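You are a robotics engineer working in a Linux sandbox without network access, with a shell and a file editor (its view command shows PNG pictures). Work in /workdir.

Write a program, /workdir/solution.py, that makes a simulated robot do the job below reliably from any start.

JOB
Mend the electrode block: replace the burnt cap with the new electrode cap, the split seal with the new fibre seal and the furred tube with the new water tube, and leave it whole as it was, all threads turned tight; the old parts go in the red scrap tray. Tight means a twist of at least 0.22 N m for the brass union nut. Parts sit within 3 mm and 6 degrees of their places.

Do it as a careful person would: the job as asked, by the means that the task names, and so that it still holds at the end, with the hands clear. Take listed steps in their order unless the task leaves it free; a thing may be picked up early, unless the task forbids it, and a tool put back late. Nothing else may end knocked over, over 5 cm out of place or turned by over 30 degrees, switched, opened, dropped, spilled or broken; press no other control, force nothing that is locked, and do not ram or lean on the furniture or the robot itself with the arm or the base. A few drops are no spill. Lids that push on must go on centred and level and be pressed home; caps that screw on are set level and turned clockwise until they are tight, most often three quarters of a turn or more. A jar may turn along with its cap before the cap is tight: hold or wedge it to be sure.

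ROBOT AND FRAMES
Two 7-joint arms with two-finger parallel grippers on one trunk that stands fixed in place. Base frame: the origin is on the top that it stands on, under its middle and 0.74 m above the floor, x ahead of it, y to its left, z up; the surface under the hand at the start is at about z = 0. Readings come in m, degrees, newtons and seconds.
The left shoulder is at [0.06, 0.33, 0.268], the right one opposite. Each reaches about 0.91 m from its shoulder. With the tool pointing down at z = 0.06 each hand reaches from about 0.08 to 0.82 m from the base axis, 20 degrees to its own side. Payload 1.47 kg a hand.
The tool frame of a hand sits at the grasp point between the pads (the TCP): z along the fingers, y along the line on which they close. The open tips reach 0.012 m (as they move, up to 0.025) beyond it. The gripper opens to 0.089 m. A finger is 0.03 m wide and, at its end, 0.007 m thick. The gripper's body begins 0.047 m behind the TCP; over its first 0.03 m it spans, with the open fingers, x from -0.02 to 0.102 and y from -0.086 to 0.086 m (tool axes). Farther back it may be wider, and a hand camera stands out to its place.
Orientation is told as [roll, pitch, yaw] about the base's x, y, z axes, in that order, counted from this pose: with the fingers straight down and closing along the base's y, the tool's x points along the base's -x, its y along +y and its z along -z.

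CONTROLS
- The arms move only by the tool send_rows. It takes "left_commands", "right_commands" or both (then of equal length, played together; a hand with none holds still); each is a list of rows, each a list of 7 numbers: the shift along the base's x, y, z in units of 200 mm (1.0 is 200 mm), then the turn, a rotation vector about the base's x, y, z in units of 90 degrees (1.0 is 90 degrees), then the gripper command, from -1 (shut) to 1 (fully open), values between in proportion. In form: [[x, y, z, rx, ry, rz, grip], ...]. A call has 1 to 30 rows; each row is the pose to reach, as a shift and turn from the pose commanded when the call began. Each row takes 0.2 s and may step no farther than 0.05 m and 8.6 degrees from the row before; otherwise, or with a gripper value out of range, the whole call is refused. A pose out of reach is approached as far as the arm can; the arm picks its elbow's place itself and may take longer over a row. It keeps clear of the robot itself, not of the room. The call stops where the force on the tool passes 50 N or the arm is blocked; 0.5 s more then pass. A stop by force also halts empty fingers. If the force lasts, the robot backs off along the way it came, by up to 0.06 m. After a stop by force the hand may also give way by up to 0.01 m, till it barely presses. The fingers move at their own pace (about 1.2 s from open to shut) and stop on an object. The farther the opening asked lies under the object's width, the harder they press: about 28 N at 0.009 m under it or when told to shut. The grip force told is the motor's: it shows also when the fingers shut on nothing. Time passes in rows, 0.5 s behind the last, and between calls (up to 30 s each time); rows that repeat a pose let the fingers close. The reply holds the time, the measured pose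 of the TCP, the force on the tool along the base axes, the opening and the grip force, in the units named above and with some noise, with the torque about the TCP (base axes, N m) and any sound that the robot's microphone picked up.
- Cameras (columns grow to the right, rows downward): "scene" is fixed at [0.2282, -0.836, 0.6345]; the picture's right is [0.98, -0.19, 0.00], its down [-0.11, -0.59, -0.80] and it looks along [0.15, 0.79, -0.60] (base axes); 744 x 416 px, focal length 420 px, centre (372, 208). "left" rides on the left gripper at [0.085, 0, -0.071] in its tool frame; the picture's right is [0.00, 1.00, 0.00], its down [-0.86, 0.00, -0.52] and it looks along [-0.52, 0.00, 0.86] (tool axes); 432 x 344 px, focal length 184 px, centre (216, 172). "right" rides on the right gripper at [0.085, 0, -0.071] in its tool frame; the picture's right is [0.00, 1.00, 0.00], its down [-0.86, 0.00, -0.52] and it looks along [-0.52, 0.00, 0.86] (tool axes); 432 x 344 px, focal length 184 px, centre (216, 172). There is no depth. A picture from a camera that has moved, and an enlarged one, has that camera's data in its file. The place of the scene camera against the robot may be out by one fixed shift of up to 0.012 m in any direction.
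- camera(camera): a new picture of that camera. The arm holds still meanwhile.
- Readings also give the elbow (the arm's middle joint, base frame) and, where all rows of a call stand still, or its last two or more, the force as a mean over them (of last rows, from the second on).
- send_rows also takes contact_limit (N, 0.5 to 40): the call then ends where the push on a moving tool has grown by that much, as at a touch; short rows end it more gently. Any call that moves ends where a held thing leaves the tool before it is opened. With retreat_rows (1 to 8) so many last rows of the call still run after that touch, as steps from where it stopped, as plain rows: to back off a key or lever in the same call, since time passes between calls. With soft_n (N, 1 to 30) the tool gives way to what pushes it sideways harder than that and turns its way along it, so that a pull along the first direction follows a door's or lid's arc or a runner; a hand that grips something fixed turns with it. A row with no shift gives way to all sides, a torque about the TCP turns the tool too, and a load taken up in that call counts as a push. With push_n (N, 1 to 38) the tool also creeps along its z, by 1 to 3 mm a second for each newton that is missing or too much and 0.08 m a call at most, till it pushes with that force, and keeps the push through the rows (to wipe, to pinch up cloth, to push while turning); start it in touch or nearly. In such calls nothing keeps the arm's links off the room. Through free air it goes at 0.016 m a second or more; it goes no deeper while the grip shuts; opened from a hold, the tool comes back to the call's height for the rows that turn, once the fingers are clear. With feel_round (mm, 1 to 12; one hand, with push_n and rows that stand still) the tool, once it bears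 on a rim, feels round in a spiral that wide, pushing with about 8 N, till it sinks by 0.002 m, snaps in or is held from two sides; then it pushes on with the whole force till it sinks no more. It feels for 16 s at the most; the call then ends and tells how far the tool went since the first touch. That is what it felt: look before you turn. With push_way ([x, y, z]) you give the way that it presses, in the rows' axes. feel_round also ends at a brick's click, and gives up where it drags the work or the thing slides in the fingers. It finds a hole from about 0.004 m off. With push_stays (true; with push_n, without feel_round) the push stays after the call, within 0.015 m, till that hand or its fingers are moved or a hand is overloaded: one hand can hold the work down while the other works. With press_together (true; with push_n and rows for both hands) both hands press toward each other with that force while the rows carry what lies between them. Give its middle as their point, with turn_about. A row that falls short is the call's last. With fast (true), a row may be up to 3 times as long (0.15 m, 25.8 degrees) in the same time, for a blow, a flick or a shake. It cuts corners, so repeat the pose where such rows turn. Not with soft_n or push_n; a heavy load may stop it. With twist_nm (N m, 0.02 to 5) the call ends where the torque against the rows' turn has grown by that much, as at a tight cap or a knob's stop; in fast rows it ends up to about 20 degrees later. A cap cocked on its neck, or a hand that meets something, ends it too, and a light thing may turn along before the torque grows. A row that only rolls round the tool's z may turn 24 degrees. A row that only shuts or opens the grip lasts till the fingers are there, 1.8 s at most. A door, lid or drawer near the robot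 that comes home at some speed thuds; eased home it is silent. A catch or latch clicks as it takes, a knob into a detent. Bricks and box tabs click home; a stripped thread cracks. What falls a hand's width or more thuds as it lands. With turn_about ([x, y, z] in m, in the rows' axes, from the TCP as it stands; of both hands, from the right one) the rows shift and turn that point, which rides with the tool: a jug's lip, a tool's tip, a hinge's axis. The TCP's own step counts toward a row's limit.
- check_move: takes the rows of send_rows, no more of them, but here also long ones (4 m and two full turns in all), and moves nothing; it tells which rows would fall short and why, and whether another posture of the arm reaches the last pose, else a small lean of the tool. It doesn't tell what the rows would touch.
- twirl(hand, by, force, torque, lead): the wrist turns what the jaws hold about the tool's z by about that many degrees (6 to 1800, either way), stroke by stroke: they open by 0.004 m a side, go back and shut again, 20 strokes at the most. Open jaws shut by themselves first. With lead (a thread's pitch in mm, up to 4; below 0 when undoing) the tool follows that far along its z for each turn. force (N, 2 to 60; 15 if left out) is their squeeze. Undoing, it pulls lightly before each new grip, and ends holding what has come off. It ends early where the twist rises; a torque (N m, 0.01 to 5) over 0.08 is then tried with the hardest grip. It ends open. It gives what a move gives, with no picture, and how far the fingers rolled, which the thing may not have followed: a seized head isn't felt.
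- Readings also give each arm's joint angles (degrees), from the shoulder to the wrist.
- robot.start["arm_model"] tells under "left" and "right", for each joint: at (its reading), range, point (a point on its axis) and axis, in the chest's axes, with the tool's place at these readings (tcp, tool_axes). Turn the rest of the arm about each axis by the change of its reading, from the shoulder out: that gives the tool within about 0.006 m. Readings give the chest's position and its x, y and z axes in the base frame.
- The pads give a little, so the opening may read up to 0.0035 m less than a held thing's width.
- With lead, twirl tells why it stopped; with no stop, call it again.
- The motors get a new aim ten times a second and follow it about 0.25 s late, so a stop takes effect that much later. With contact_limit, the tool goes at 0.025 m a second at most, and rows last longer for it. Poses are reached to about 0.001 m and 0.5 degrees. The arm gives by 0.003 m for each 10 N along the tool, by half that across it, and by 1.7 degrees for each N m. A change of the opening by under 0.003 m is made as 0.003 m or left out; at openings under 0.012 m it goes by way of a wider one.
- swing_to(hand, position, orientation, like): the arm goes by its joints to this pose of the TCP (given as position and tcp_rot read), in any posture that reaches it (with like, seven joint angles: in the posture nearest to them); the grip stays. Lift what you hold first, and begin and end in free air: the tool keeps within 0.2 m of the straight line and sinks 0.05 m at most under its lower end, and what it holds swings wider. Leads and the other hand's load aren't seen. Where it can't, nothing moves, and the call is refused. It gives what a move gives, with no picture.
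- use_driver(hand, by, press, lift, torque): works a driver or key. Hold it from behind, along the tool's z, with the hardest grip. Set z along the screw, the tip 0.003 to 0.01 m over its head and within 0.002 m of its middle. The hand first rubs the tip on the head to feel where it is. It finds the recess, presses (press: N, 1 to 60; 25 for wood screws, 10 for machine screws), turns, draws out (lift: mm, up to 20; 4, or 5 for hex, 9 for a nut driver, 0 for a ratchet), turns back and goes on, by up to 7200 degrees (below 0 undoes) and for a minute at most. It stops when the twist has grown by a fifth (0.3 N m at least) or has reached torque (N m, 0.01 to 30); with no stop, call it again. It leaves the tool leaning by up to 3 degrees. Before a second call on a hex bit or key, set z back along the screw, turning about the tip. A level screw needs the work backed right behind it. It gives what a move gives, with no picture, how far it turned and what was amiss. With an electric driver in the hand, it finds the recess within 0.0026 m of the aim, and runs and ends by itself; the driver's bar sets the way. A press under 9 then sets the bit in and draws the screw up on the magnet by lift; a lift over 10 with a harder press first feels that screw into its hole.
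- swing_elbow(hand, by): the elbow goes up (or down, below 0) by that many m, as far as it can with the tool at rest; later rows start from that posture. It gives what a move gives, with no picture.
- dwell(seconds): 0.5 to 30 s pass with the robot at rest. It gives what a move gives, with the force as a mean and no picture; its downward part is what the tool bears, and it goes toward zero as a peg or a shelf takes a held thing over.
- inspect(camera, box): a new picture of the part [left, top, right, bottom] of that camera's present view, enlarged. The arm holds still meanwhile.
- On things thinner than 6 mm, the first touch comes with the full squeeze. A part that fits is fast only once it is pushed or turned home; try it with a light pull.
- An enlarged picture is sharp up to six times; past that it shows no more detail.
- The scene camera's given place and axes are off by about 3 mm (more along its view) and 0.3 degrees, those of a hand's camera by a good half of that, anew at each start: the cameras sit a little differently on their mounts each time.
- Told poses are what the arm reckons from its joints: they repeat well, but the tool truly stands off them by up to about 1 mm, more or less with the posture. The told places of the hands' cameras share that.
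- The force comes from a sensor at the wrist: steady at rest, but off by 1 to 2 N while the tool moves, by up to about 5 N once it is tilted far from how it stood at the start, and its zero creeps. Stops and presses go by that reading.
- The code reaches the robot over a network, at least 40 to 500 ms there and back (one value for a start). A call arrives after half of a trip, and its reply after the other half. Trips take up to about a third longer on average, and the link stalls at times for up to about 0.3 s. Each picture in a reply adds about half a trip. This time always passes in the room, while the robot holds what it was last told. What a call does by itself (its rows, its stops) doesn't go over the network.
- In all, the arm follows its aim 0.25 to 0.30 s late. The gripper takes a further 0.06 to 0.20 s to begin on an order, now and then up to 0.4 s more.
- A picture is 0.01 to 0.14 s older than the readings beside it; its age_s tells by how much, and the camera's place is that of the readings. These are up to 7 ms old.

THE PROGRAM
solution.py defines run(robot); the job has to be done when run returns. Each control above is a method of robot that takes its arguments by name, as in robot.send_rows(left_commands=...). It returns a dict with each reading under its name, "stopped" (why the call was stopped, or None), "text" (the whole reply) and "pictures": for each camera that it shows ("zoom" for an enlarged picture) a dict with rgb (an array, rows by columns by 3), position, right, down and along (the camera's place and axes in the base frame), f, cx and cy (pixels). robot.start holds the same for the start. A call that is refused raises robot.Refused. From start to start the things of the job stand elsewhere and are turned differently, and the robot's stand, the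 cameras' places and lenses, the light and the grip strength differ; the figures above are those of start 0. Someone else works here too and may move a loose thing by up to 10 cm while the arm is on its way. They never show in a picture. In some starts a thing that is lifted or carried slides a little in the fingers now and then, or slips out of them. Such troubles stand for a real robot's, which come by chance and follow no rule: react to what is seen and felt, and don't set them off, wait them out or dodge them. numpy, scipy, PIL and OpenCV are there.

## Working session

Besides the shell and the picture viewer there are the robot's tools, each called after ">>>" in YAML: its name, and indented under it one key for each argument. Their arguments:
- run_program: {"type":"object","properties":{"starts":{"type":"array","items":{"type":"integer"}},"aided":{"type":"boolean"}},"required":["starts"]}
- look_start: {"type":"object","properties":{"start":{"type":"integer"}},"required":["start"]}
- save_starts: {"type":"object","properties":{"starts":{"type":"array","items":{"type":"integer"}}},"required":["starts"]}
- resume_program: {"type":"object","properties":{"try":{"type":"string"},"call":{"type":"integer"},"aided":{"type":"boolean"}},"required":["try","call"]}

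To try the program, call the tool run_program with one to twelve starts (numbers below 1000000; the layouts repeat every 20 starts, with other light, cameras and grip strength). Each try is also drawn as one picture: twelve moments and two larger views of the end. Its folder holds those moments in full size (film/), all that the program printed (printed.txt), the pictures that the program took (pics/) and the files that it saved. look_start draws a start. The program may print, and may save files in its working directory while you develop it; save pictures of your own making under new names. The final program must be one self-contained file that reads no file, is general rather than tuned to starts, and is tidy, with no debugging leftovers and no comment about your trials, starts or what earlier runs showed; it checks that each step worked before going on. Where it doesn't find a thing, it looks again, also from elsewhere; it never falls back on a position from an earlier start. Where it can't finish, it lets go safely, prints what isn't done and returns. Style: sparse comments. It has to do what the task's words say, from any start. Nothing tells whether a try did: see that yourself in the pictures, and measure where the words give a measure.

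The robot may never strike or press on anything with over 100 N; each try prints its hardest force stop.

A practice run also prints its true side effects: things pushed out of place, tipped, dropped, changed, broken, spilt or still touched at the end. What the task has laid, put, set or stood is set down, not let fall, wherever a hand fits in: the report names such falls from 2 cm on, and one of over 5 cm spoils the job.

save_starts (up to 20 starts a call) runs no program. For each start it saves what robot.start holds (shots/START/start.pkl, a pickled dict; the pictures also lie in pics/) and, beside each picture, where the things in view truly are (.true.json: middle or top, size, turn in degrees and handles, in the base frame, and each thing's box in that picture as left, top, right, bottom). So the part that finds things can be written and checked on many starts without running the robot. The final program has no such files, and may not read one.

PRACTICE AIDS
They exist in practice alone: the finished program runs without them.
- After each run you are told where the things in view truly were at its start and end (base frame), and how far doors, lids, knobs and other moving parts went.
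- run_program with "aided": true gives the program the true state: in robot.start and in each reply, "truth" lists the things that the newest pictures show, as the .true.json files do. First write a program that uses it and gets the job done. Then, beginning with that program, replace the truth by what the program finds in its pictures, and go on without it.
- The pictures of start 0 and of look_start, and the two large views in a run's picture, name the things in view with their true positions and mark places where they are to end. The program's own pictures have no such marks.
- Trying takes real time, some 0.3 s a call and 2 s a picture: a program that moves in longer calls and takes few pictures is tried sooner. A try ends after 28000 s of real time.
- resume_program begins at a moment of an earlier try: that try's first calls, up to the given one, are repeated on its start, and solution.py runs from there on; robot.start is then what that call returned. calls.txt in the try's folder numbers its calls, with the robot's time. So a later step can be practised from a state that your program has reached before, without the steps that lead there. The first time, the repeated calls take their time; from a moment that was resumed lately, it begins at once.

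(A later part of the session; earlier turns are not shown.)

>>> run_program:
  starts: [80,81,82,83,84,85,86,87,88,89]

```text
start 80: the program ran to its end; ended at 786 s after 414 calls; force stops 0; side effects: none; picture: runs/075_start80/film.png
truly, at the start (base frame, m): electrode shank middle [0.35, 0.005, 0.081], turned -90.0 degrees; fibre seal middle [0.266, 0.318, 0.028], turned -116.0 degrees; electrode shank middle [0.35, -0.065, 0.081], turned -90.0 degrees; water tube middle [0.35, 0.211, 0.032], turned -116.0 degrees; electrode shank middle [0.35, -0.135, 0.081], turned -90.0 degrees; electrode shank middle [0.35, -0.205, 0.081], turned -90.0 degrees; brass union nut middle [0.35, 0.005, 0.065], turned -90.0 degrees; electrode cap middle [0.211, 0.051, 0.011], turned -7.0 degrees; brass union nut middle [0.35, -0.065, 0.065], turned -90.0 degrees; electrode cap middle [0.35, -0.065, 0.117], turned -90.0 degrees; brass union nut middle [0.35, -0.135, 0.065], turned -90.0 degrees; electrode cap middle [0.35, -0.135, 0.117], turned -90.0 degrees; brass union nut middle [0.35, -0.205, 0.065], turned -90.0 degrees; electrode cap middle [0.35, -0.205, 0.117], turned -90.0 degrees; burnt cap middle [0.35, 0.005, 0.117], turned -90.0 degrees; scrap tray top [0.257, -0.368, 0.004], turned -117.0 degrees
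truly, at the end (base frame, m): electrode shank middle [0.35, 0.005, 0.081], turned -90.0 degrees; fibre seal middle [0.35, -0.065, 0.064], turned 143.0 degrees; electrode shank middle [0.35, -0.065, 0.081], turned -93.0 degrees; electrode shank middle [0.35, -0.135, 0.081], turned -99.0 degrees; electrode shank middle [0.35, -0.205, 0.081], turned -90.0 degrees; brass union nut middle [0.35, 0.005, 0.065], turned -90.0 degrees; electrode cap middle [0.35, 0.005, 0.117], turned 5.0 degrees; brass union nut middle [0.35, -0.065, 0.065], turned 146.0 degrees; electrode cap middle [0.35, -0.065, 0.117], turned -94.0 degrees; brass union nut middle [0.35, -0.135, 0.065], turned -84.0 degrees; electrode cap middle [0.35, -0.135, 0.117], turned -99.0 degrees; brass union nut middle [0.35, -0.205, 0.065], turned -90.0 degrees; electrode cap middle [0.35, -0.205, 0.117], turned -90.0 degrees; burnt cap middle [0.288, -0.344, 0.015], turned -147.0 degrees; split seal middle [0.262, -0.393, 0.006], turned 137.0 degrees; furred tube middle [0.256, -0.317, 0.03], turned 179.0 degrees
Trying again: the nut slipped.
The block is mended.

start 81: the program ran to its end; ended at 790 s after 406 calls; force stops 0; side effects: none; picture: runs/075_start81/film.png
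truly, at the start (base frame, m): electrode shank middle [0.4, 0.155, 0.081], turned -90.0 degrees; fibre seal middle [0.225, 0.451, 0.028], turned -104.0 degrees; electrode shank middle [0.4, 0.085, 0.081], turned -90.0 degrees; water tube middle [0.328, 0.362, 0.032], turned -104.0 degrees; electrode shank middle [0.4, 0.015, 0.081], turned -90.0 degrees; electrode shank middle [0.4, -0.055, 0.081], turned -90.0 degrees; brass union nut middle [0.4, 0.155, 0.065], turned -90.0 degrees; electrode cap middle [0.508, -0.042, 0.011], turned 115.0 degrees; brass union nut middle [0.4, 0.085, 0.065], turned -90.0 degrees; electrode cap middle [0.4, 0.085, 0.117], turned -90.0 degrees; brass union nut middle [0.4, 0.015, 0.065], turned -90.0 degrees; electrode cap middle [0.4, 0.015, 0.117], turned -90.0 degrees; brass union nut middle [0.4, -0.055, 0.065], turned -90.0 degrees; electrode cap middle [0.4, -0.055, 0.117], turned -90.0 degrees; burnt cap middle [0.4, 0.155, 0.117], turned -90.0 degrees; scrap tray top [0.367, -0.247, 0.004], turned -109.0 degrees
truly, at the end (base frame, m): electrode shank middle [0.4, 0.155, 0.081], turned -90.0 degrees; fibre seal middle [0.4, 0.085, 0.064], turned 117.0 degrees; electrode shank middle [0.4, 0.085, 0.081], turned -99.0 degrees; water tube middle [0.4, 0.015, 0.056], turned -130.0 degrees; electrode shank middle [0.4, 0.014, 0.081], turned -92.0 degrees; electrode shank middle [0.4, -0.055, 0.081], turned -90.0 degrees; brass union nut middle [0.4, 0.155, 0.065], turned -90.0 degrees; electrode cap middle [0.4, 0.155, 0.117], turned 110.0 degrees; brass union nut middle [0.4, 0.085, 0.065], turned 128.0 degrees; electrode cap middle [0.4, 0.085, 0.117], turned -99.0 degrees; brass union nut middle [0.4, 0.015, 0.065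], turned 133.0 degrees; electrode cap middle [0.4, 0.014, 0.117], turned -92.0 degrees; brass union nut middle [0.4, -0.055, 0.065], turned -90.0 degrees; electrode cap middle [0.4, -0.055, 0.117], turned -90.0 degrees; burnt cap middle [0.393, -0.22, 0.015], turned -146.0 degrees; split seal middle [0.375, -0.271, 0.006], turned -94.0 degrees
The block is mended.

start 82: the program ran to its end; ended at 895 s after 405 calls; force stops 0; side effects: none; picture: runs/075_start82/film.png
truly, at the start (base frame, m): electrode shank middle [0.4, 0.105, 0.081], turned -90.0 degrees; fibre seal middle [0.3, 0.35, 0.028], turned -86.0 degrees; electrode shank middle [0.4, 0.035, 0.081], turned -90.0 degrees; water tube middle [0.426, 0.299, 0.032], turned -86.0 degrees; electrode shank middle [0.4, -0.035, 0.081], turned -90.0 degrees; electrode shank middle [0.4, -0.105, 0.081], turned -90.0 degrees; brass union nut middle [0.4, 0.105, 0.065], turned -90.0 degrees; electrode cap middle [0.197, 0.367, 0.011], turned 102.0 degrees; brass union nut middle [0.4, 0.035, 0.065], turned -90.0 degrees; electrode cap middle [0.4, 0.035, 0.117], turned -90.0 degrees; brass union nut middle [0.4, -0.035, 0.065], turned -90.0 degrees; electrode cap middle [0.4, -0.035, 0.117], turned -90.0 degrees; brass union nut middle [0.4, -0.105, 0.065], turned -90.0 degrees; electrode cap middle [0.4, -0.105, 0.117], turned -90.0 degrees; burnt cap middle [0.4, 0.105, 0.117], turned -90.0 degrees; scrap tray top [0.307, -0.291, 0.004], turned -110.0 degrees
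truly, at the end (base frame, m): electrode shank middle [0.4, 0.105, 0.081], turned -90.0 degrees; fibre seal middle [0.4, 0.035, 0.064], turned 132.0 degrees; electrode shank middle [0.4, 0.035, 0.081], turned -98.0 degrees; water tube middle [0.4, -0.035, 0.056], turned -114.0 degrees; electrode shank middle [0.4, -0.035, 0.081], turned -93.0 degrees; electrode shank middle [0.4, -0.105, 0.081], turned -90.0 degrees; brass union nut middle [0.4, 0.105, 0.065], turned -90.0 degrees; electrode cap middle [0.4, 0.105, 0.117], turned -67.0 degrees; brass union nut middle [0.4, 0.035, 0.065], turned 133.0 degrees; electrode cap middle [0.4, 0.035, 0.117], turned -98.0 degrees; brass union nut middle [0.4, -0.035, 0.065], turned 131.0 degrees; electrode cap middle [0.4, -0.035, 0.117], turned -94.0 degrees; brass union nut middle [0.4, -0.105, 0.065], turned -90.0 degrees; electrode cap middle [0.4, -0.105, 0.117], turned -90.0 degrees; burnt cap middle [0.332, -0.264, 0.015], turned -143.0 degrees; split seal middle [0.316, -0.315, 0.006], turned -95.0 degrees
The block is mended.

start 83: the program ran to its end; ended at 1242 s after 662 calls; force stops 0; side effects: none; picture: runs/075_start83/film.png
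truly, at the start (base frame, m): electrode shank middle [0.4, 0.105, 0.081], turned -90.0 degrees; fibre seal middle [0.244, 0.36, 0.028], turned -66.0 degrees; electrode shank middle [0.4, 0.035, 0.081], turned -90.0 degrees; water tube middle [0.38, 0.355, 0.032], turned -66.0 degrees; electrode shank middle [0.4, -0.035, 0.081], turned -90.0 degrees; electrode shank middle [0.4, -0.105, 0.081], turned -90.0 degrees; brass union nut middle [0.4, 0.105, 0.065], turned -90.0 degrees; electrode cap middle [0.308, -0.044, 0.011], turned 98.0 degrees; brass union nut middle [0.4, 0.035, 0.065], turned -90.0 degrees; electrode cap middle [0.4, 0.035, 0.117], turned -90.0 degrees; brass union nut middle [0.4, -0.035, 0.065], turned -90.0 degrees; electrode cap middle [0.4, -0.035, 0.117], turned -90.0 degrees; brass union nut middle [0.4, -0.105, 0.065], turned -90.0 degrees; electrode cap middle [0.4, -0.105, 0.117], turned -90.0 degrees; burnt cap middle [0.4, 0.105, 0.117], turned -90.0 degrees; scrap tray top [0.28, -0.272, 0.004], turned -104.0 degrees
truly, at the end (base frame, m): electrode shank middle [0.4, 0.105, 0.081], turned -90.0 degrees; electrode shank middle [0.4, 0.034, 0.081], turned -99.0 degrees; electrode shank middle [0.329, -0.071, 0.019], turned 66.0 degrees; electrode shank middle [0.4, -0.105, 0.081], turned -90.0 degrees; brass union nut middle [0.4, 0.105, 0.065], turned -90.0 degrees; electrode cap middle [0.4, 0.105, 0.117], turned 126.0 degrees; brass union nut middle [0.4, 0.035, 0.065], turned 133.0 degrees; electrode cap middle [0.4, 0.034, 0.117], turned -99.0 degrees; brass union nut middle [0.4, -0.035, 0.065], turned -142.0 degrees; electrode cap middle [0.4, -0.035, 0.083], turned -99.0 degrees; brass union nut middle [0.4, -0.105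, 0.065], turned -90.0 degrees; electrode cap middle [0.4, -0.105, 0.117], turned -90.0 degrees; furred tube middle [0.268, -0.223, 0.03], turned -81.0 degrees; scrap tray top [0.28, -0.272, 0.004], turned -104.0 degrees
Trying again: the nut slipped.
Trying again: the nut slipped.
Stopped: the cap was not found.

start 84: the program ran to its end; ended at 703 s after 378 calls; force stops 0; side effects: none; picture: runs/075_start84/film.png
truly, at the start (base frame, m): electrode shank middle [0.35, 0.055, 0.081], turned -90.0 degrees; fibre seal middle [0.275, 0.318, 0.028], turned -83.0 degrees; electrode shank middle [0.35, -0.015, 0.081], turned -90.0 degrees; water tube middle [0.404, 0.273, 0.032], turned -83.0 degrees; electrode shank middle [0.35, -0.085, 0.081], turned -90.0 degrees; electrode shank middle [0.35, -0.155, 0.081], turned -90.0 degrees; brass union nut middle [0.35, 0.055, 0.065], turned -90.0 degrees; electrode cap middle [0.235, -0.054, 0.011], turned -165.0 degrees; brass union nut middle [0.35, -0.015, 0.065], turned -90.0 degrees; electrode cap middle [0.35, -0.015, 0.117], turned -90.0 degrees; brass union nut middle [0.35, -0.085, 0.065], turned -90.0 degrees; electrode cap middle [0.35, -0.085, 0.117], turned -90.0 degrees; brass union nut middle [0.35, -0.155, 0.065], turned -90.0 degrees; electrode cap middle [0.35, -0.155, 0.117], turned -90.0 degrees; burnt cap middle [0.35, 0.055, 0.117], turned -90.0 degrees; scrap tray top [0.225, -0.273, 0.004], turned -68.0 degrees
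truly, at the end (base frame, m): electrode shank middle [0.35, 0.055, 0.081], turned -90.0 degrees; fibre seal middle [0.35, -0.015, 0.064], turned 140.0 degrees; electrode shank middle [0.35, -0.015, 0.081], turned -98.0 degrees; water tube middle [0.35, -0.085, 0.056], turned -113.0 degrees; electrode shank middle [0.35, -0.086, 0.081], turned -98.0 degrees; electrode shank middle [0.35, -0.155, 0.081], turned -90.0 degrees; brass union nut middle [0.35, 0.055, 0.065], turned -90.0 degrees; electrode cap middle [0.35, 0.055, 0.117], turned -142.0 degrees; brass union nut middle [0.35, -0.015, 0.065], turned 140.0 degrees; electrode cap middle [0.35, -0.015, 0.117], turned -98.0 degrees; brass union nut middle [0.35, -0.085, 0.065], turned 146.0 degrees; electrode cap middle [0.35, -0.086, 0.117], turned -98.0 degrees; brass union nut middle [0.35, -0.155, 0.065], turned -90.0 degrees; electrode cap middle [0.35, -0.155, 0.117], turned -90.0 degrees; burnt cap middle [0.256, -0.297, 0.015], turned 98.0 degrees; split seal middle [0.227, -0.233, 0.006], turned -175.0 degrees
The block is mended.

start 85: the program ran to its end; ended at 697 s after 390 calls; force stops 0; side effects: none; picture: runs/075_start85/film.png
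truly, at the start (base frame, m): electrode shank middle [0.4, 0.105, 0.081], turned -90.0 degrees; fibre seal middle [0.221, 0.365, 0.028], turned -85.0 degrees; electrode shank middle [0.4, 0.035, 0.081], turned -90.0 degrees; water tube middle [0.348, 0.316, 0.032], turned -85.0 degrees; electrode shank middle [0.4, -0.035, 0.081], turned -90.0 degrees; electrode shank middle [0.4, -0.105, 0.081], turned -90.0 degrees; brass union nut middle [0.4, 0.105, 0.065], turned -90.0 degrees; electrode cap middle [0.226, 0.052, 0.011], turned -164.0 degrees; brass union nut middle [0.4, 0.035, 0.065], turned -90.0 degrees; electrode cap middle [0.4, 0.035, 0.117], turned -90.0 degrees; brass union nut middle [0.4, -0.035, 0.065], turned -90.0 degrees; electrode cap middle [0.4, -0.035, 0.117], turned -90.0 degrees; brass union nut middle [0.4, -0.105, 0.065], turned -90.0 degrees; electrode cap middle [0.4, -0.105, 0.117], turned -90.0 degrees; burnt cap middle [0.4, 0.105, 0.117], turned -90.0 degrees; scrap tray top [0.288, -0.273, 0.004], turned -108.0 degrees
truly, at the end (base frame, m): electrode shank middle [0.4, 0.105, 0.081], turned -90.0 degrees; fibre seal middle [0.4, 0.035, 0.064], turned 144.0 degrees; electrode shank middle [0.4, 0.035, 0.081], turned -99.0 degrees; water tube middle [0.4, -0.035, 0.056], turned -114.0 degrees; electrode shank middle [0.4, -0.035, 0.081], turned -93.0 degrees; electrode shank middle [0.4, -0.105, 0.081], turned -90.0 degrees; brass union nut middle [0.4, 0.105, 0.065], turned -90.0 degrees; electrode cap middle [0.4, 0.105, 0.117], turned -138.0 degrees; brass union nut middle [0.4, 0.035, 0.065], turned 133.0 degrees; electrode cap middle [0.4, 0.035, 0.117], turned -99.0 degrees; brass union nut middle [0.4, -0.035, 0.065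], turned 135.0 degrees; electrode cap middle [0.4, -0.035, 0.117], turned -93.0 degrees; brass union nut middle [0.4, -0.105, 0.065], turned -90.0 degrees; electrode cap middle [0.4, -0.105, 0.117], turned -90.0 degrees; burnt cap middle [0.315, -0.244, 0.015], turned -144.0 degrees; scrap tray top [0.288, -0.273, 0.004], turned -108.0 degrees
The block is mended.

start 86: the program ran to its end; ended at 844 s after 417 calls; force stops 0; side effects: none; picture: runs/075_start86/film.png
truly, at the start (base frame, m): electrode shank middle [0.35, 0.205, 0.081], turned -90.0 degrees; fibre seal middle [0.26, 0.5, 0.028], turned -95.0 degrees; electrode shank middle [0.35, 0.135, 0.081], turned -90.0 degrees; water tube middle [0.377, 0.43, 0.032], turned -95.0 degrees; electrode shank middle [0.35, 0.065, 0.081], turned -90.0 degrees; electrode shank middle [0.35, -0.005, 0.081], turned -90.0 degrees; brass union nut middle [0.35, 0.205, 0.065], turned -90.0 degrees; electrode cap middle [0.101, 0.175, 0.011], turned -65.0 degrees; brass union nut middle [0.35, 0.135, 0.065], turned -90.0 degrees; electrode cap middle [0.35, 0.135, 0.117], turned -90.0 degrees; brass union nut middle [0.35, 0.065, 0.065], turned -90.0 degrees; electrode cap middle [0.35, 0.065, 0.117], turned -90.0 degrees; brass union nut middle [0.35, -0.005, 0.065], turned -90.0 degrees; electrode cap middle [0.35, -0.005, 0.117], turned -90.0 degrees; burnt cap middle [0.35, 0.205, 0.117], turned -90.0 degrees; scrap tray top [0.243, -0.22, 0.004], turned -77.0 degrees
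truly, at the end (base frame, m): electrode shank middle [0.35, 0.205, 0.081], turned -90.0 degrees; fibre seal middle [0.35, 0.135, 0.064], turned 135.0 degrees; electrode shank middle [0.35, 0.134, 0.081], turned -93.0 degrees; water tube middle [0.35, 0.065, 0.056], turned -126.0 degrees; electrode shank middle [0.35, 0.065, 0.081], turned 24.0 degrees; electrode shank middle [0.35, -0.005, 0.081], turned -90.0 degrees; brass union nut middle [0.35, 0.205, 0.065], turned -90.0 degrees; electrode cap middle [0.35, 0.205, 0.117], turned -132.0 degrees; brass union nut middle [0.35, 0.135, 0.065], turned 124.0 degrees; electrode cap middle [0.35, 0.134, 0.117], turned -93.0 degrees; brass union nut middle [0.35, 0.065, 0.065], turned 133.0 degrees; electrode cap middle [0.35, 0.065, 0.117], turned 24.0 degrees; brass union nut middle [0.35, -0.005, 0.065], turned -90.0 degrees; electrode cap middle [0.35, -0.005, 0.117], turned -90.0 degrees; burnt cap middle [0.25, -0.183, 0.015], turned -119.0 degrees; furred tube middle [0.217, -0.21, 0.03], turned -103.0 degrees
Trying again: the shank slipped.
The block is mended.

start 87: the program ran to its end; ended at 827 s after 418 calls; force stops 0; side effects: none; picture: runs/075_start87/film.png
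truly, at the start (base frame, m): electrode shank middle [0.4, 0.005, 0.081], turned -90.0 degrees; fibre seal middle [0.233, 0.302, 0.028], turned -107.0 degrees; electrode shank middle [0.4, -0.065, 0.081], turned -90.0 degrees; water tube middle [0.332, 0.209, 0.032], turned -107.0 degrees; electrode shank middle [0.4, -0.135, 0.081], turned -90.0 degrees; electrode shank middle [0.4, -0.205, 0.081], turned -90.0 degrees; brass union nut middle [0.4, 0.005, 0.065], turned -90.0 degrees; electrode cap middle [0.502, -0.174, 0.011], turned -145.0 degrees; brass union nut middle [0.4, -0.065, 0.065], turned -90.0 degrees; electrode cap middle [0.4, -0.065, 0.117], turned -90.0 degrees; brass union nut middle [0.4, -0.135, 0.065], turned -90.0 degrees; electrode cap middle [0.4, -0.135, 0.117], turned -90.0 degrees; brass union nut middle [0.4, -0.205, 0.065], turned -90.0 degrees; electrode cap middle [0.4, -0.205, 0.117], turned -90.0 degrees; burnt cap middle [0.4, 0.005, 0.117], turned -90.0 degrees; scrap tray top [0.23, -0.37, 0.004], turned -89.0 degrees
truly, at the end (base frame, m): electrode shank middle [0.4, 0.005, 0.081], turned -90.0 degrees; fibre seal middle [0.4, -0.065, 0.064], turned 148.0 degrees; electrode shank middle [0.4, -0.065, 0.081], turned 19.0 degrees; water tube middle [0.4, -0.135, 0.056], turned -131.0 degrees; electrode shank middle [0.4, -0.135, 0.081], turned -94.0 degrees; electrode shank middle [0.4, -0.205, 0.081], turned -90.0 degrees; brass union nut middle [0.4, 0.005, 0.065], turned -90.0 degrees; electrode cap middle [0.4, 0.005, 0.117], turned -176.0 degrees; brass union nut middle [0.4, -0.065, 0.065], turned 142.0 degrees; electrode cap middle [0.4, -0.065, 0.117], turned 18.0 degrees; brass union nut middle [0.4, -0.135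, 0.065], turned 140.0 degrees; electrode cap middle [0.4, -0.135, 0.117], turned -94.0 degrees; brass union nut middle [0.4, -0.205, 0.065], turned -90.0 degrees; electrode cap middle [0.4, -0.205, 0.117], turned -90.0 degrees; burnt cap middle [0.251, -0.406, 0.015], turned 73.0 degrees; furred tube middle [0.223, -0.417, 0.008], turned 41.0 degrees
Trying again: the shank slipped.
The block is mended.

start 88: the program ran to its end; ended at 766 s after 410 calls; force stops 0; side effects: none; picture: runs/075_start88/film.png
truly, at the start (base frame, m): electrode shank middle [0.4, 0.155, 0.081], turned -90.0 degrees; fibre seal middle [0.329, 0.439, 0.028], turned -86.0 degrees; electrode shank middle [0.4, 0.085, 0.081], turned -90.0 degrees; water tube middle [0.455, 0.387, 0.032], turned -86.0 degrees; electrode shank middle [0.4, 0.015, 0.081], turned -90.0 degrees; electrode shank middle [0.4, -0.055, 0.081], turned -90.0 degrees; brass union nut middle [0.4, 0.155, 0.065], turned -90.0 degrees; electrode cap middle [0.17, 0.376, 0.011], turned -38.0 degrees; brass union nut middle [0.4, 0.085, 0.065], turned -90.0 degrees; electrode cap middle [0.4, 0.085, 0.117], turned -90.0 degrees; brass union nut middle [0.4, 0.015, 0.065], turned -90.0 degrees; electrode cap middle [0.4, 0.015, 0.117], turned -90.0 degrees; brass union nut middle [0.4, -0.055, 0.065], turned -90.0 degrees; electrode cap middle [0.4, -0.055, 0.117], turned -90.0 degrees; burnt cap middle [0.4, 0.155, 0.117], turned -90.0 degrees; scrap tray top [0.233, -0.185, 0.004], turned -94.0 degrees
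truly, at the end (base frame, m): electrode shank middle [0.4, 0.155, 0.081], turned -90.0 degrees; fibre seal middle [0.4, 0.085, 0.064], turned 134.0 degrees; electrode shank middle [0.4, 0.085, 0.081], turned -103.0 degrees; water tube middle [0.4, 0.015, 0.056], turned -128.0 degrees; electrode shank middle [0.4, 0.015, 0.081], turned -99.0 degrees; electrode shank middle [0.4, -0.055, 0.081], turned -90.0 degrees; brass union nut middle [0.4, 0.155, 0.065], turned -90.0 degrees; electrode cap middle [0.4, 0.155, 0.117], turned 152.0 degrees; brass union nut middle [0.4, 0.085, 0.065], turned 129.0 degrees; electrode cap middle [0.4, 0.085, 0.117], turned -103.0 degrees; brass union nut middle [0.4, 0.015, 0.065], turned 133.0 degrees; electrode cap middle [0.4, 0.015, 0.117], turned -99.0 degrees; brass union nut middle [0.4, -0.055, 0.065], turned -90.0 degrees; electrode cap middle [0.4, -0.055, 0.117], turned -90.0 degrees; burnt cap middle [0.252, -0.151, 0.015], turned -132.0 degrees; split seal middle [0.248, -0.206, 0.006], turned -82.0 degrees
The block is mended.

start 89: the program ran to its end; ended at 743 s after 430 calls; force stops 0; side effects: none; picture: runs/075_start89/film.png
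truly, at the start (base frame, m): electrode shank middle [0.4, 0.105, 0.081], turned -90.0 degrees; fibre seal middle [0.322, 0.337, 0.028], turned -71.0 degrees; electrode shank middle [0.4, 0.035, 0.081], turned -90.0 degrees; water tube middle [0.457, 0.319, 0.032], turned -71.0 degrees; electrode shank middle [0.4, -0.035, 0.081], turned -90.0 degrees; electrode shank middle [0.4, -0.105, 0.081], turned -90.0 degrees; brass union nut middle [0.4, 0.105, 0.065], turned -90.0 degrees; electrode cap middle [0.547, -0.096, 0.011], turned 77.0 degrees; brass union nut middle [0.4, 0.035, 0.065], turned -90.0 degrees; electrode cap middle [0.4, 0.035, 0.117], turned -90.0 degrees; brass union nut middle [0.4, -0.035, 0.065], turned -90.0 degrees; electrode cap middle [0.4, -0.035, 0.117], turned -90.0 degrees; brass union nut middle [0.4, -0.105, 0.065], turned -90.0 degrees; electrode cap middle [0.4, -0.105, 0.117], turned -90.0 degrees; burnt cap middle [0.4, 0.105, 0.117], turned -90.0 degrees; scrap tray top [0.343, -0.324, 0.004], turned -92.0 degrees
truly, at the end (base frame, m): electrode shank middle [0.4, 0.105, 0.081], turned -90.0 degrees; fibre seal middle [0.4, 0.035, 0.064], turned 136.0 degrees; electrode shank middle [0.4, 0.035, 0.081], turned -100.0 degrees; water tube middle [0.4, -0.035, 0.056], turned -101.0 degrees; electrode shank middle [0.4, -0.035, 0.081], turned -95.0 degrees; electrode shank middle [0.4, -0.105, 0.081], turned -90.0 degrees; brass union nut middle [0.4, 0.105, 0.065], turned -90.0 degrees; electrode cap middle [0.4, 0.105, 0.117], turned -121.0 degrees; brass union nut middle [0.4, 0.035, 0.065], turned 133.0 degrees; electrode cap middle [0.4, 0.035, 0.117], turned -100.0 degrees; brass union nut middle [0.4, -0.035, 0.065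], turned 130.0 degrees; electrode cap middle [0.4, -0.035, 0.117], turned -95.0 degrees; brass union nut middle [0.4, -0.105, 0.065], turned -90.0 degrees; electrode cap middle [0.4, -0.105, 0.117], turned -90.0 degrees; burnt cap middle [0.362, -0.29, 0.015], turned 140.0 degrees; scrap tray top [0.344, -0.324, 0.004], turned -92.0 degrees
Trying again: the new cap was not between the fingers.
The block is mended.
```

```bash
cd /workdir; ls runs/075_start83; cat runs/075_start83/printed.txt; wc -l runs/075_start83/calls.txt; cat src/p5_job.py
```

```text
calls.txt
film
film.png
pics
printed.txt
solution.py
Trying again: the nut slipped.
Trying again: the nut slipped.
Stopped: the cap was not found.
662 runs/075_start83/calls.txt


STROKE = 300
NUT_DEPTH = NUT.grip + tip_reach(NUT.width)


class Job(Worker):
    def __init__(self, robot):
        super().__init__(robot)
        self.todo = ["burnt cap", "split seal", "furred tube"]
        self.lost, self.unfinished = [], None

    def scrap(self):
        """Sets the held part down on the floor of the tray, which may have been moved with what lies in it."""
        arm, bench, part = self.arm, self.bench, self.arm.held
        for _ in range(3):
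            self.overlook(bench.tray.middle)
            bench.move_tray(self.seek(find_tray, "scrap tray", [arm.look()], [arm]))
            spot = bench.tray_spot(arm)
            self.lower(spot)
            before = spot + 0.024 * np.array([heading(bearing(arm.R[:, 0]) + a) for a in range(-50, 51, 5)])
            red = arm.look().share(SHADED_RED, before)
            log('red', red, spot * 1000)  # dev
            if red > 0.5 and self.underside()[2] < TRAY_FLOOR + 0.01:
                self.let_go(spot)
                return bench.loose.add(part)
            part.follow(arm)
            bench.loose.add(copy(part))
        raise Trouble("the hand did not come down in the scrap tray")

    def discard(self, name, kind, colour, seat):
        """Takes a worn part to the tray. If it is lost on the way, the mending goes on without it."""
        part = Part(name, kind, colour, [seat], worn=True)
        try:
            self.transfer(part, self.right, self.scrap)
        except Trouble:
            if self.arm.held or part.places:
                raise
            self.lost.append(name)

    def seated(self, part, seat, slack):
        return self.confirm(part, seat) is not None and apart(part.origin, seat) < slack

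    def fit_cap(self, seat):
        arm, cap = self.arm, self.arm.held
        arm.sounds.clear()
        self.insert(seat, CAP.entry, 0.004)
        top = seat + UP * (CAP.shape.high + tip_reach(0))
        arm.travel(top + UP * 0.012, attitude(angles(arm.R)[0]))
        arm.jaws(0)
        for force in (22, 30):
            arm.press(force, 16, soft_n=2)
            log('press', arm.force, (arm.p - top) * 1000)  # dev
            arm.move(arm.p + UP * 0.02)
            if any("snap" in sound for sound in arm.sounds):
                break
        else:
            raise Trouble("the cap did not snap on")
        if not self.seated(cap, seat, 0.002):
            raise Trouble("the cap is not on its shank")

    def change_cap(self):
        bench = self.bench
        index = int(np.argmax([sum(view.share(BURNT, CAP.shape.body(socket + UP * CAP.seat, UP)) for view in self.views.values())
                               for socket in bench.sockets]))
        self.use(self.right)
        self.persist(lambda: self.calibrate(index))
        self.discard("burnt cap", CAP, BURNT, bench.sockets[index] + UP * CAP.seat)
        self.use(self.left)
        self.persist(lambda: self.calibrate(index + 1 if index < 3 else 2))
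        self.persist(lambda: self.measure_socket(index))
        self.transfer(Part("new cap", CAP, COPPER), self.left, lambda: self.fit_cap(bench.sockets[index] + UP * CAP.seat))
        self.todo.remove("burnt cap")

    def grip(self, part, R):
        socket = min(self.bench.sockets, key=lambda socket: apart(socket, part.origin))
        if part.kind is NUT and apart(socket, part.origin) < 0.006 and part.origin[2] < 0.08:
            return self.unscrew(part, socket)
        super().grip(part, R)

    def wind(self, socket, wrist):
        """Brings the open hand down round the nut, turned to the start of its strokes, and gives its place."""
        arm, p = self.arm, at_height(socket, NUT.seat + NUT_DEPTH)
        arm.move(at_height(arm.p, max(arm.p[2], 0.12)))
        arm.move(at_height(p, 0.12), attitude(angles(arm.R)[0]))
        arm.roll_to(0, opening=0.048)
        arm.straighten(0.05)  # With the elbow up at the middle of the strokes, it stays clear through them.
        arm.roll_to(wrist)
        if arm.move(p, step=0.005, contact_limit=6):
            raise Trouble("the fingers met something at the nut")
        return p

    def unscrew(self, nut, socket):
        arm, p = self.arm, self.wind(socket, -STROKE / 2)
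        for stroke in range(8):
            arm.settle(at_height(p, arm.p[2]), attitude(angles(arm.R)[0]), within=0.0012 if stroke else 0.0005)
            arm.roll(STROKE, rise=THREAD_PITCH * STROKE / 360, opening=0)
            log('undo', stroke, arm.force, arm.torque, arm.width, arm.joints)  # dev
            here = arm.p
            if stroke >= 3 and not arm.feel(UP * 0.007, 4, step=0.002):
                arm.held, arm.grasp = nut, (UP * NUT_DEPTH, -UP)
                nut.places = [socket + UP * (NUT.seat + THREAD_LENGTH)]
                return
            if stroke >= 3:
                arm.move(here)
            arm.roll_to(-STROKE / 2, opening=0.048)
        raise Trouble("the nut did not come off")

    def tighten(self, socket):
        arm, p = self.arm, self.wind(socket, STROKE / 2)
        rest = np.mean([arm.idle_twist() for _ in range(5)])
        for stroke in range(8):
            arm.settle(p, attitude(angles(arm.R)[0]), within=0.0008)
            arm.jaws(0.0335)
            stopped = arm.roll(-STROKE, rise=-THREAD_PITCH * STROKE / 360, twist_nm=0.08)
            log('screw', stroke, stopped, arm.joints[6], arm.force, arm.torque, arm.width, arm.squeeze)  # dev
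            if stopped:
                arm.jaws(0)
                twists = [0.0] * 3
                while len(twists) < 25 and arm.joints[6] > -168 and np.mean(twists[-3:]) < 0.34:
                    arm.roll(-2)
                    twists.append(arm.torque[2] - rest)
                    if len(twists) > 8 and max(twists[-3:]) < 0.07:
                        break
                log('twists', np.array(twists))  # dev
                if np.convolve(twists, np.ones(3) / 3).max() > 0.29:
                    return arm.jaws(0.048)
            arm.roll_to(STROKE / 2, opening=0.048)
        raise Trouble("the nut did not get tight")

    def fit_nut(self, socket):
        nut, seat = self.arm.held, socket + UP * NUT.seat
        self.insert(seat + UP * THREAD_LENGTH, NUT.entry)
        nut.places.append(seat)
        self.tighten(socket)
        if not self.seated(nut, seat, 0.002):
            raise Trouble("the nut is not down on its seat")

    def find_rack(self, near):
        """The floor of an empty big hole in the parts board, in which a shank can wait."""
        bench = self.bench
        hole = min(bench.holes, key=lambda hole: apart(hole, near))
        self.peer(hole + UP * 0.02)
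        fit = locate(HOLE, [self.picture(HOLE, hole, UP, 0.012)], hole, UP)
        if fit.quality < 0.3:
            bench.move_board(*self.seek(find_board, "parts board", [], [self.arm]))
            raise Trouble("the parts board was not where it had been")
        shift = at_height(fit.origin - hole, 0)
        bench.move_board(bench.holes + shift, bench.small_holes + shift)
        return at_height(fit.origin, HOLE_FLOOR)

    def shelve(self, rack):
        """Stands the held shank in the rack, or on the table if it does not go in."""
        try:
            self.insert(rack, 0.017, 0.005)
        except Trouble:
            if not self.arm.held:
                raise
            self.set_aside()

    def service(self, index):
        """Opens a socket, renews what is worn in it and closes it again."""
        arm, bench = self.use(self.left), self.bench
        socket = bench.sockets[index]
        rack = self.persist(lambda: self.find_rack(socket))
        self.persist(lambda: self.measure_socket(index))
        nut = Part("nut", NUT, BRASS, [socket + UP * NUT.seat])
        shank = Part("shank", SHANK, COPPER, [socket + UP * SHANK.seat])
        seal = Part("seal", SEAL, BLUE, [socket + UP * SEAL.seat])
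        tube = Part("tube", TUBE, STEEL, [socket + UP * TUBE.seat])
        self.unfinished = index
        self.transfer(nut, arm, self.set_aside)
        bench.open = index
        self.transfer(shank, arm, lambda: self.shelve(rack))
        bench.loose.add(shank)
        self.use(self.right)
        self.arm.opening = 0.046
        self.persist(lambda: self.peer(seal.places[0]))
        view = self.arm.look(socket + UP * 0.07, 0.03)
        for part, name, colour, spares in ((seal, "split seal", BROWN, []),
                                           (tube, "furred tube", OLIVE, [at_height(h, HOLE_FLOOR) for h in bench.small_holes])):
            seat = socket + UP * part.kind.seat
            body = part.shape.body(seat, UP)
            body = body[body[:, 2] > SEAL.seat + 0.008 * (part is tube)]
            log('worn?', name, view.share(colour, body), view.share(part.colour, body))  # dev
            if name in self.todo and view.share(colour, body) > view.share(part.colour, body):
                self.discard(name, part.kind, colour, seat)
                part.places = spares
                self.transfer(part, arm, lambda: self.insert(seat, part.kind.entry, 0.004))
                self.todo.remove(name)
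        self.use(arm)
        for part in (tube, seal):
            seat = socket + UP * part.kind.seat
            for _ in range(3):
                if self.seated(part, seat, 0.0014 if part is seal else 0.003):
                    break
                self.transfer(part, arm, lambda: self.insert(seat, part.kind.entry, 0.004))
        self.transfer(shank, arm, lambda: self.insert(socket + UP * SHANK.seat, SHANK.entry))
        bench.open = None
        self.transfer(nut, arm, lambda: self.fit_nut(socket))
        self.unfinished = None

    def check_caps(self):
        """Puts back a cap that has come off on the way."""
        for index, socket in enumerate(self.bench.sockets):
            cap = Part("cap", CAP, COPPER)
            arm = self.use(self.left if self.left.radius(socket) < FAR else self.right)
            if self.persist(lambda: self.seated(cap, socket + UP * CAP.seat, 0.005)):
                continue
            self.persist(lambda: self.measure_socket(index))
            if not self.persist(lambda: self.seated(cap, socket + UP * CAP.seat, 0.005)):
                cap.origin = socket + UP * CAP.seat
                self.transfer(cap, arm, lambda: self.fit_cap(socket + UP * CAP.seat))

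    def mend(self):
        self.survey()
        self.change_cap()
        for index in (1, 2, 3, 0):
            if self.todo:
                self.service(index)
        if self.todo:
            raise Trouble("no worn part was found")
        self.check_caps()

    def withdraw(self):
        """Sets down what is still held, lets go and takes the hand clear."""
        arm = self.arm
        if arm.held:
            with suppress(Trouble):
                self.set_aside()
        if arm.held:
            arm.held = None
            with suppress(Trouble):
                arm.feel(-UP * arm.p[2], 3, step=0.005)
        with suppress(Trouble):
            arm.jaws(min(arm.width + 0.01, FULL_OPENING))
            self.park()

    def report(self):
        for name in self.todo:
            print(f"Not done: the {name} is not replaced.")
        for name in self.lost:
            print(f"Not done: the {name} is not set down in the scrap tray.")
        if self.unfinished is not None:
            print(f"Not done: socket {self.unfinished + 1} is not closed and tight.")


def run(robot):
    job = Job(robot)
    try:
        job.mend()
        print("The block is mended.")
    except Exception as trouble:
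        print(f"Stopped: {trouble}.")
        import traceback; traceback.print_exc()  # dev
    job.withdraw()
    job.report()
```

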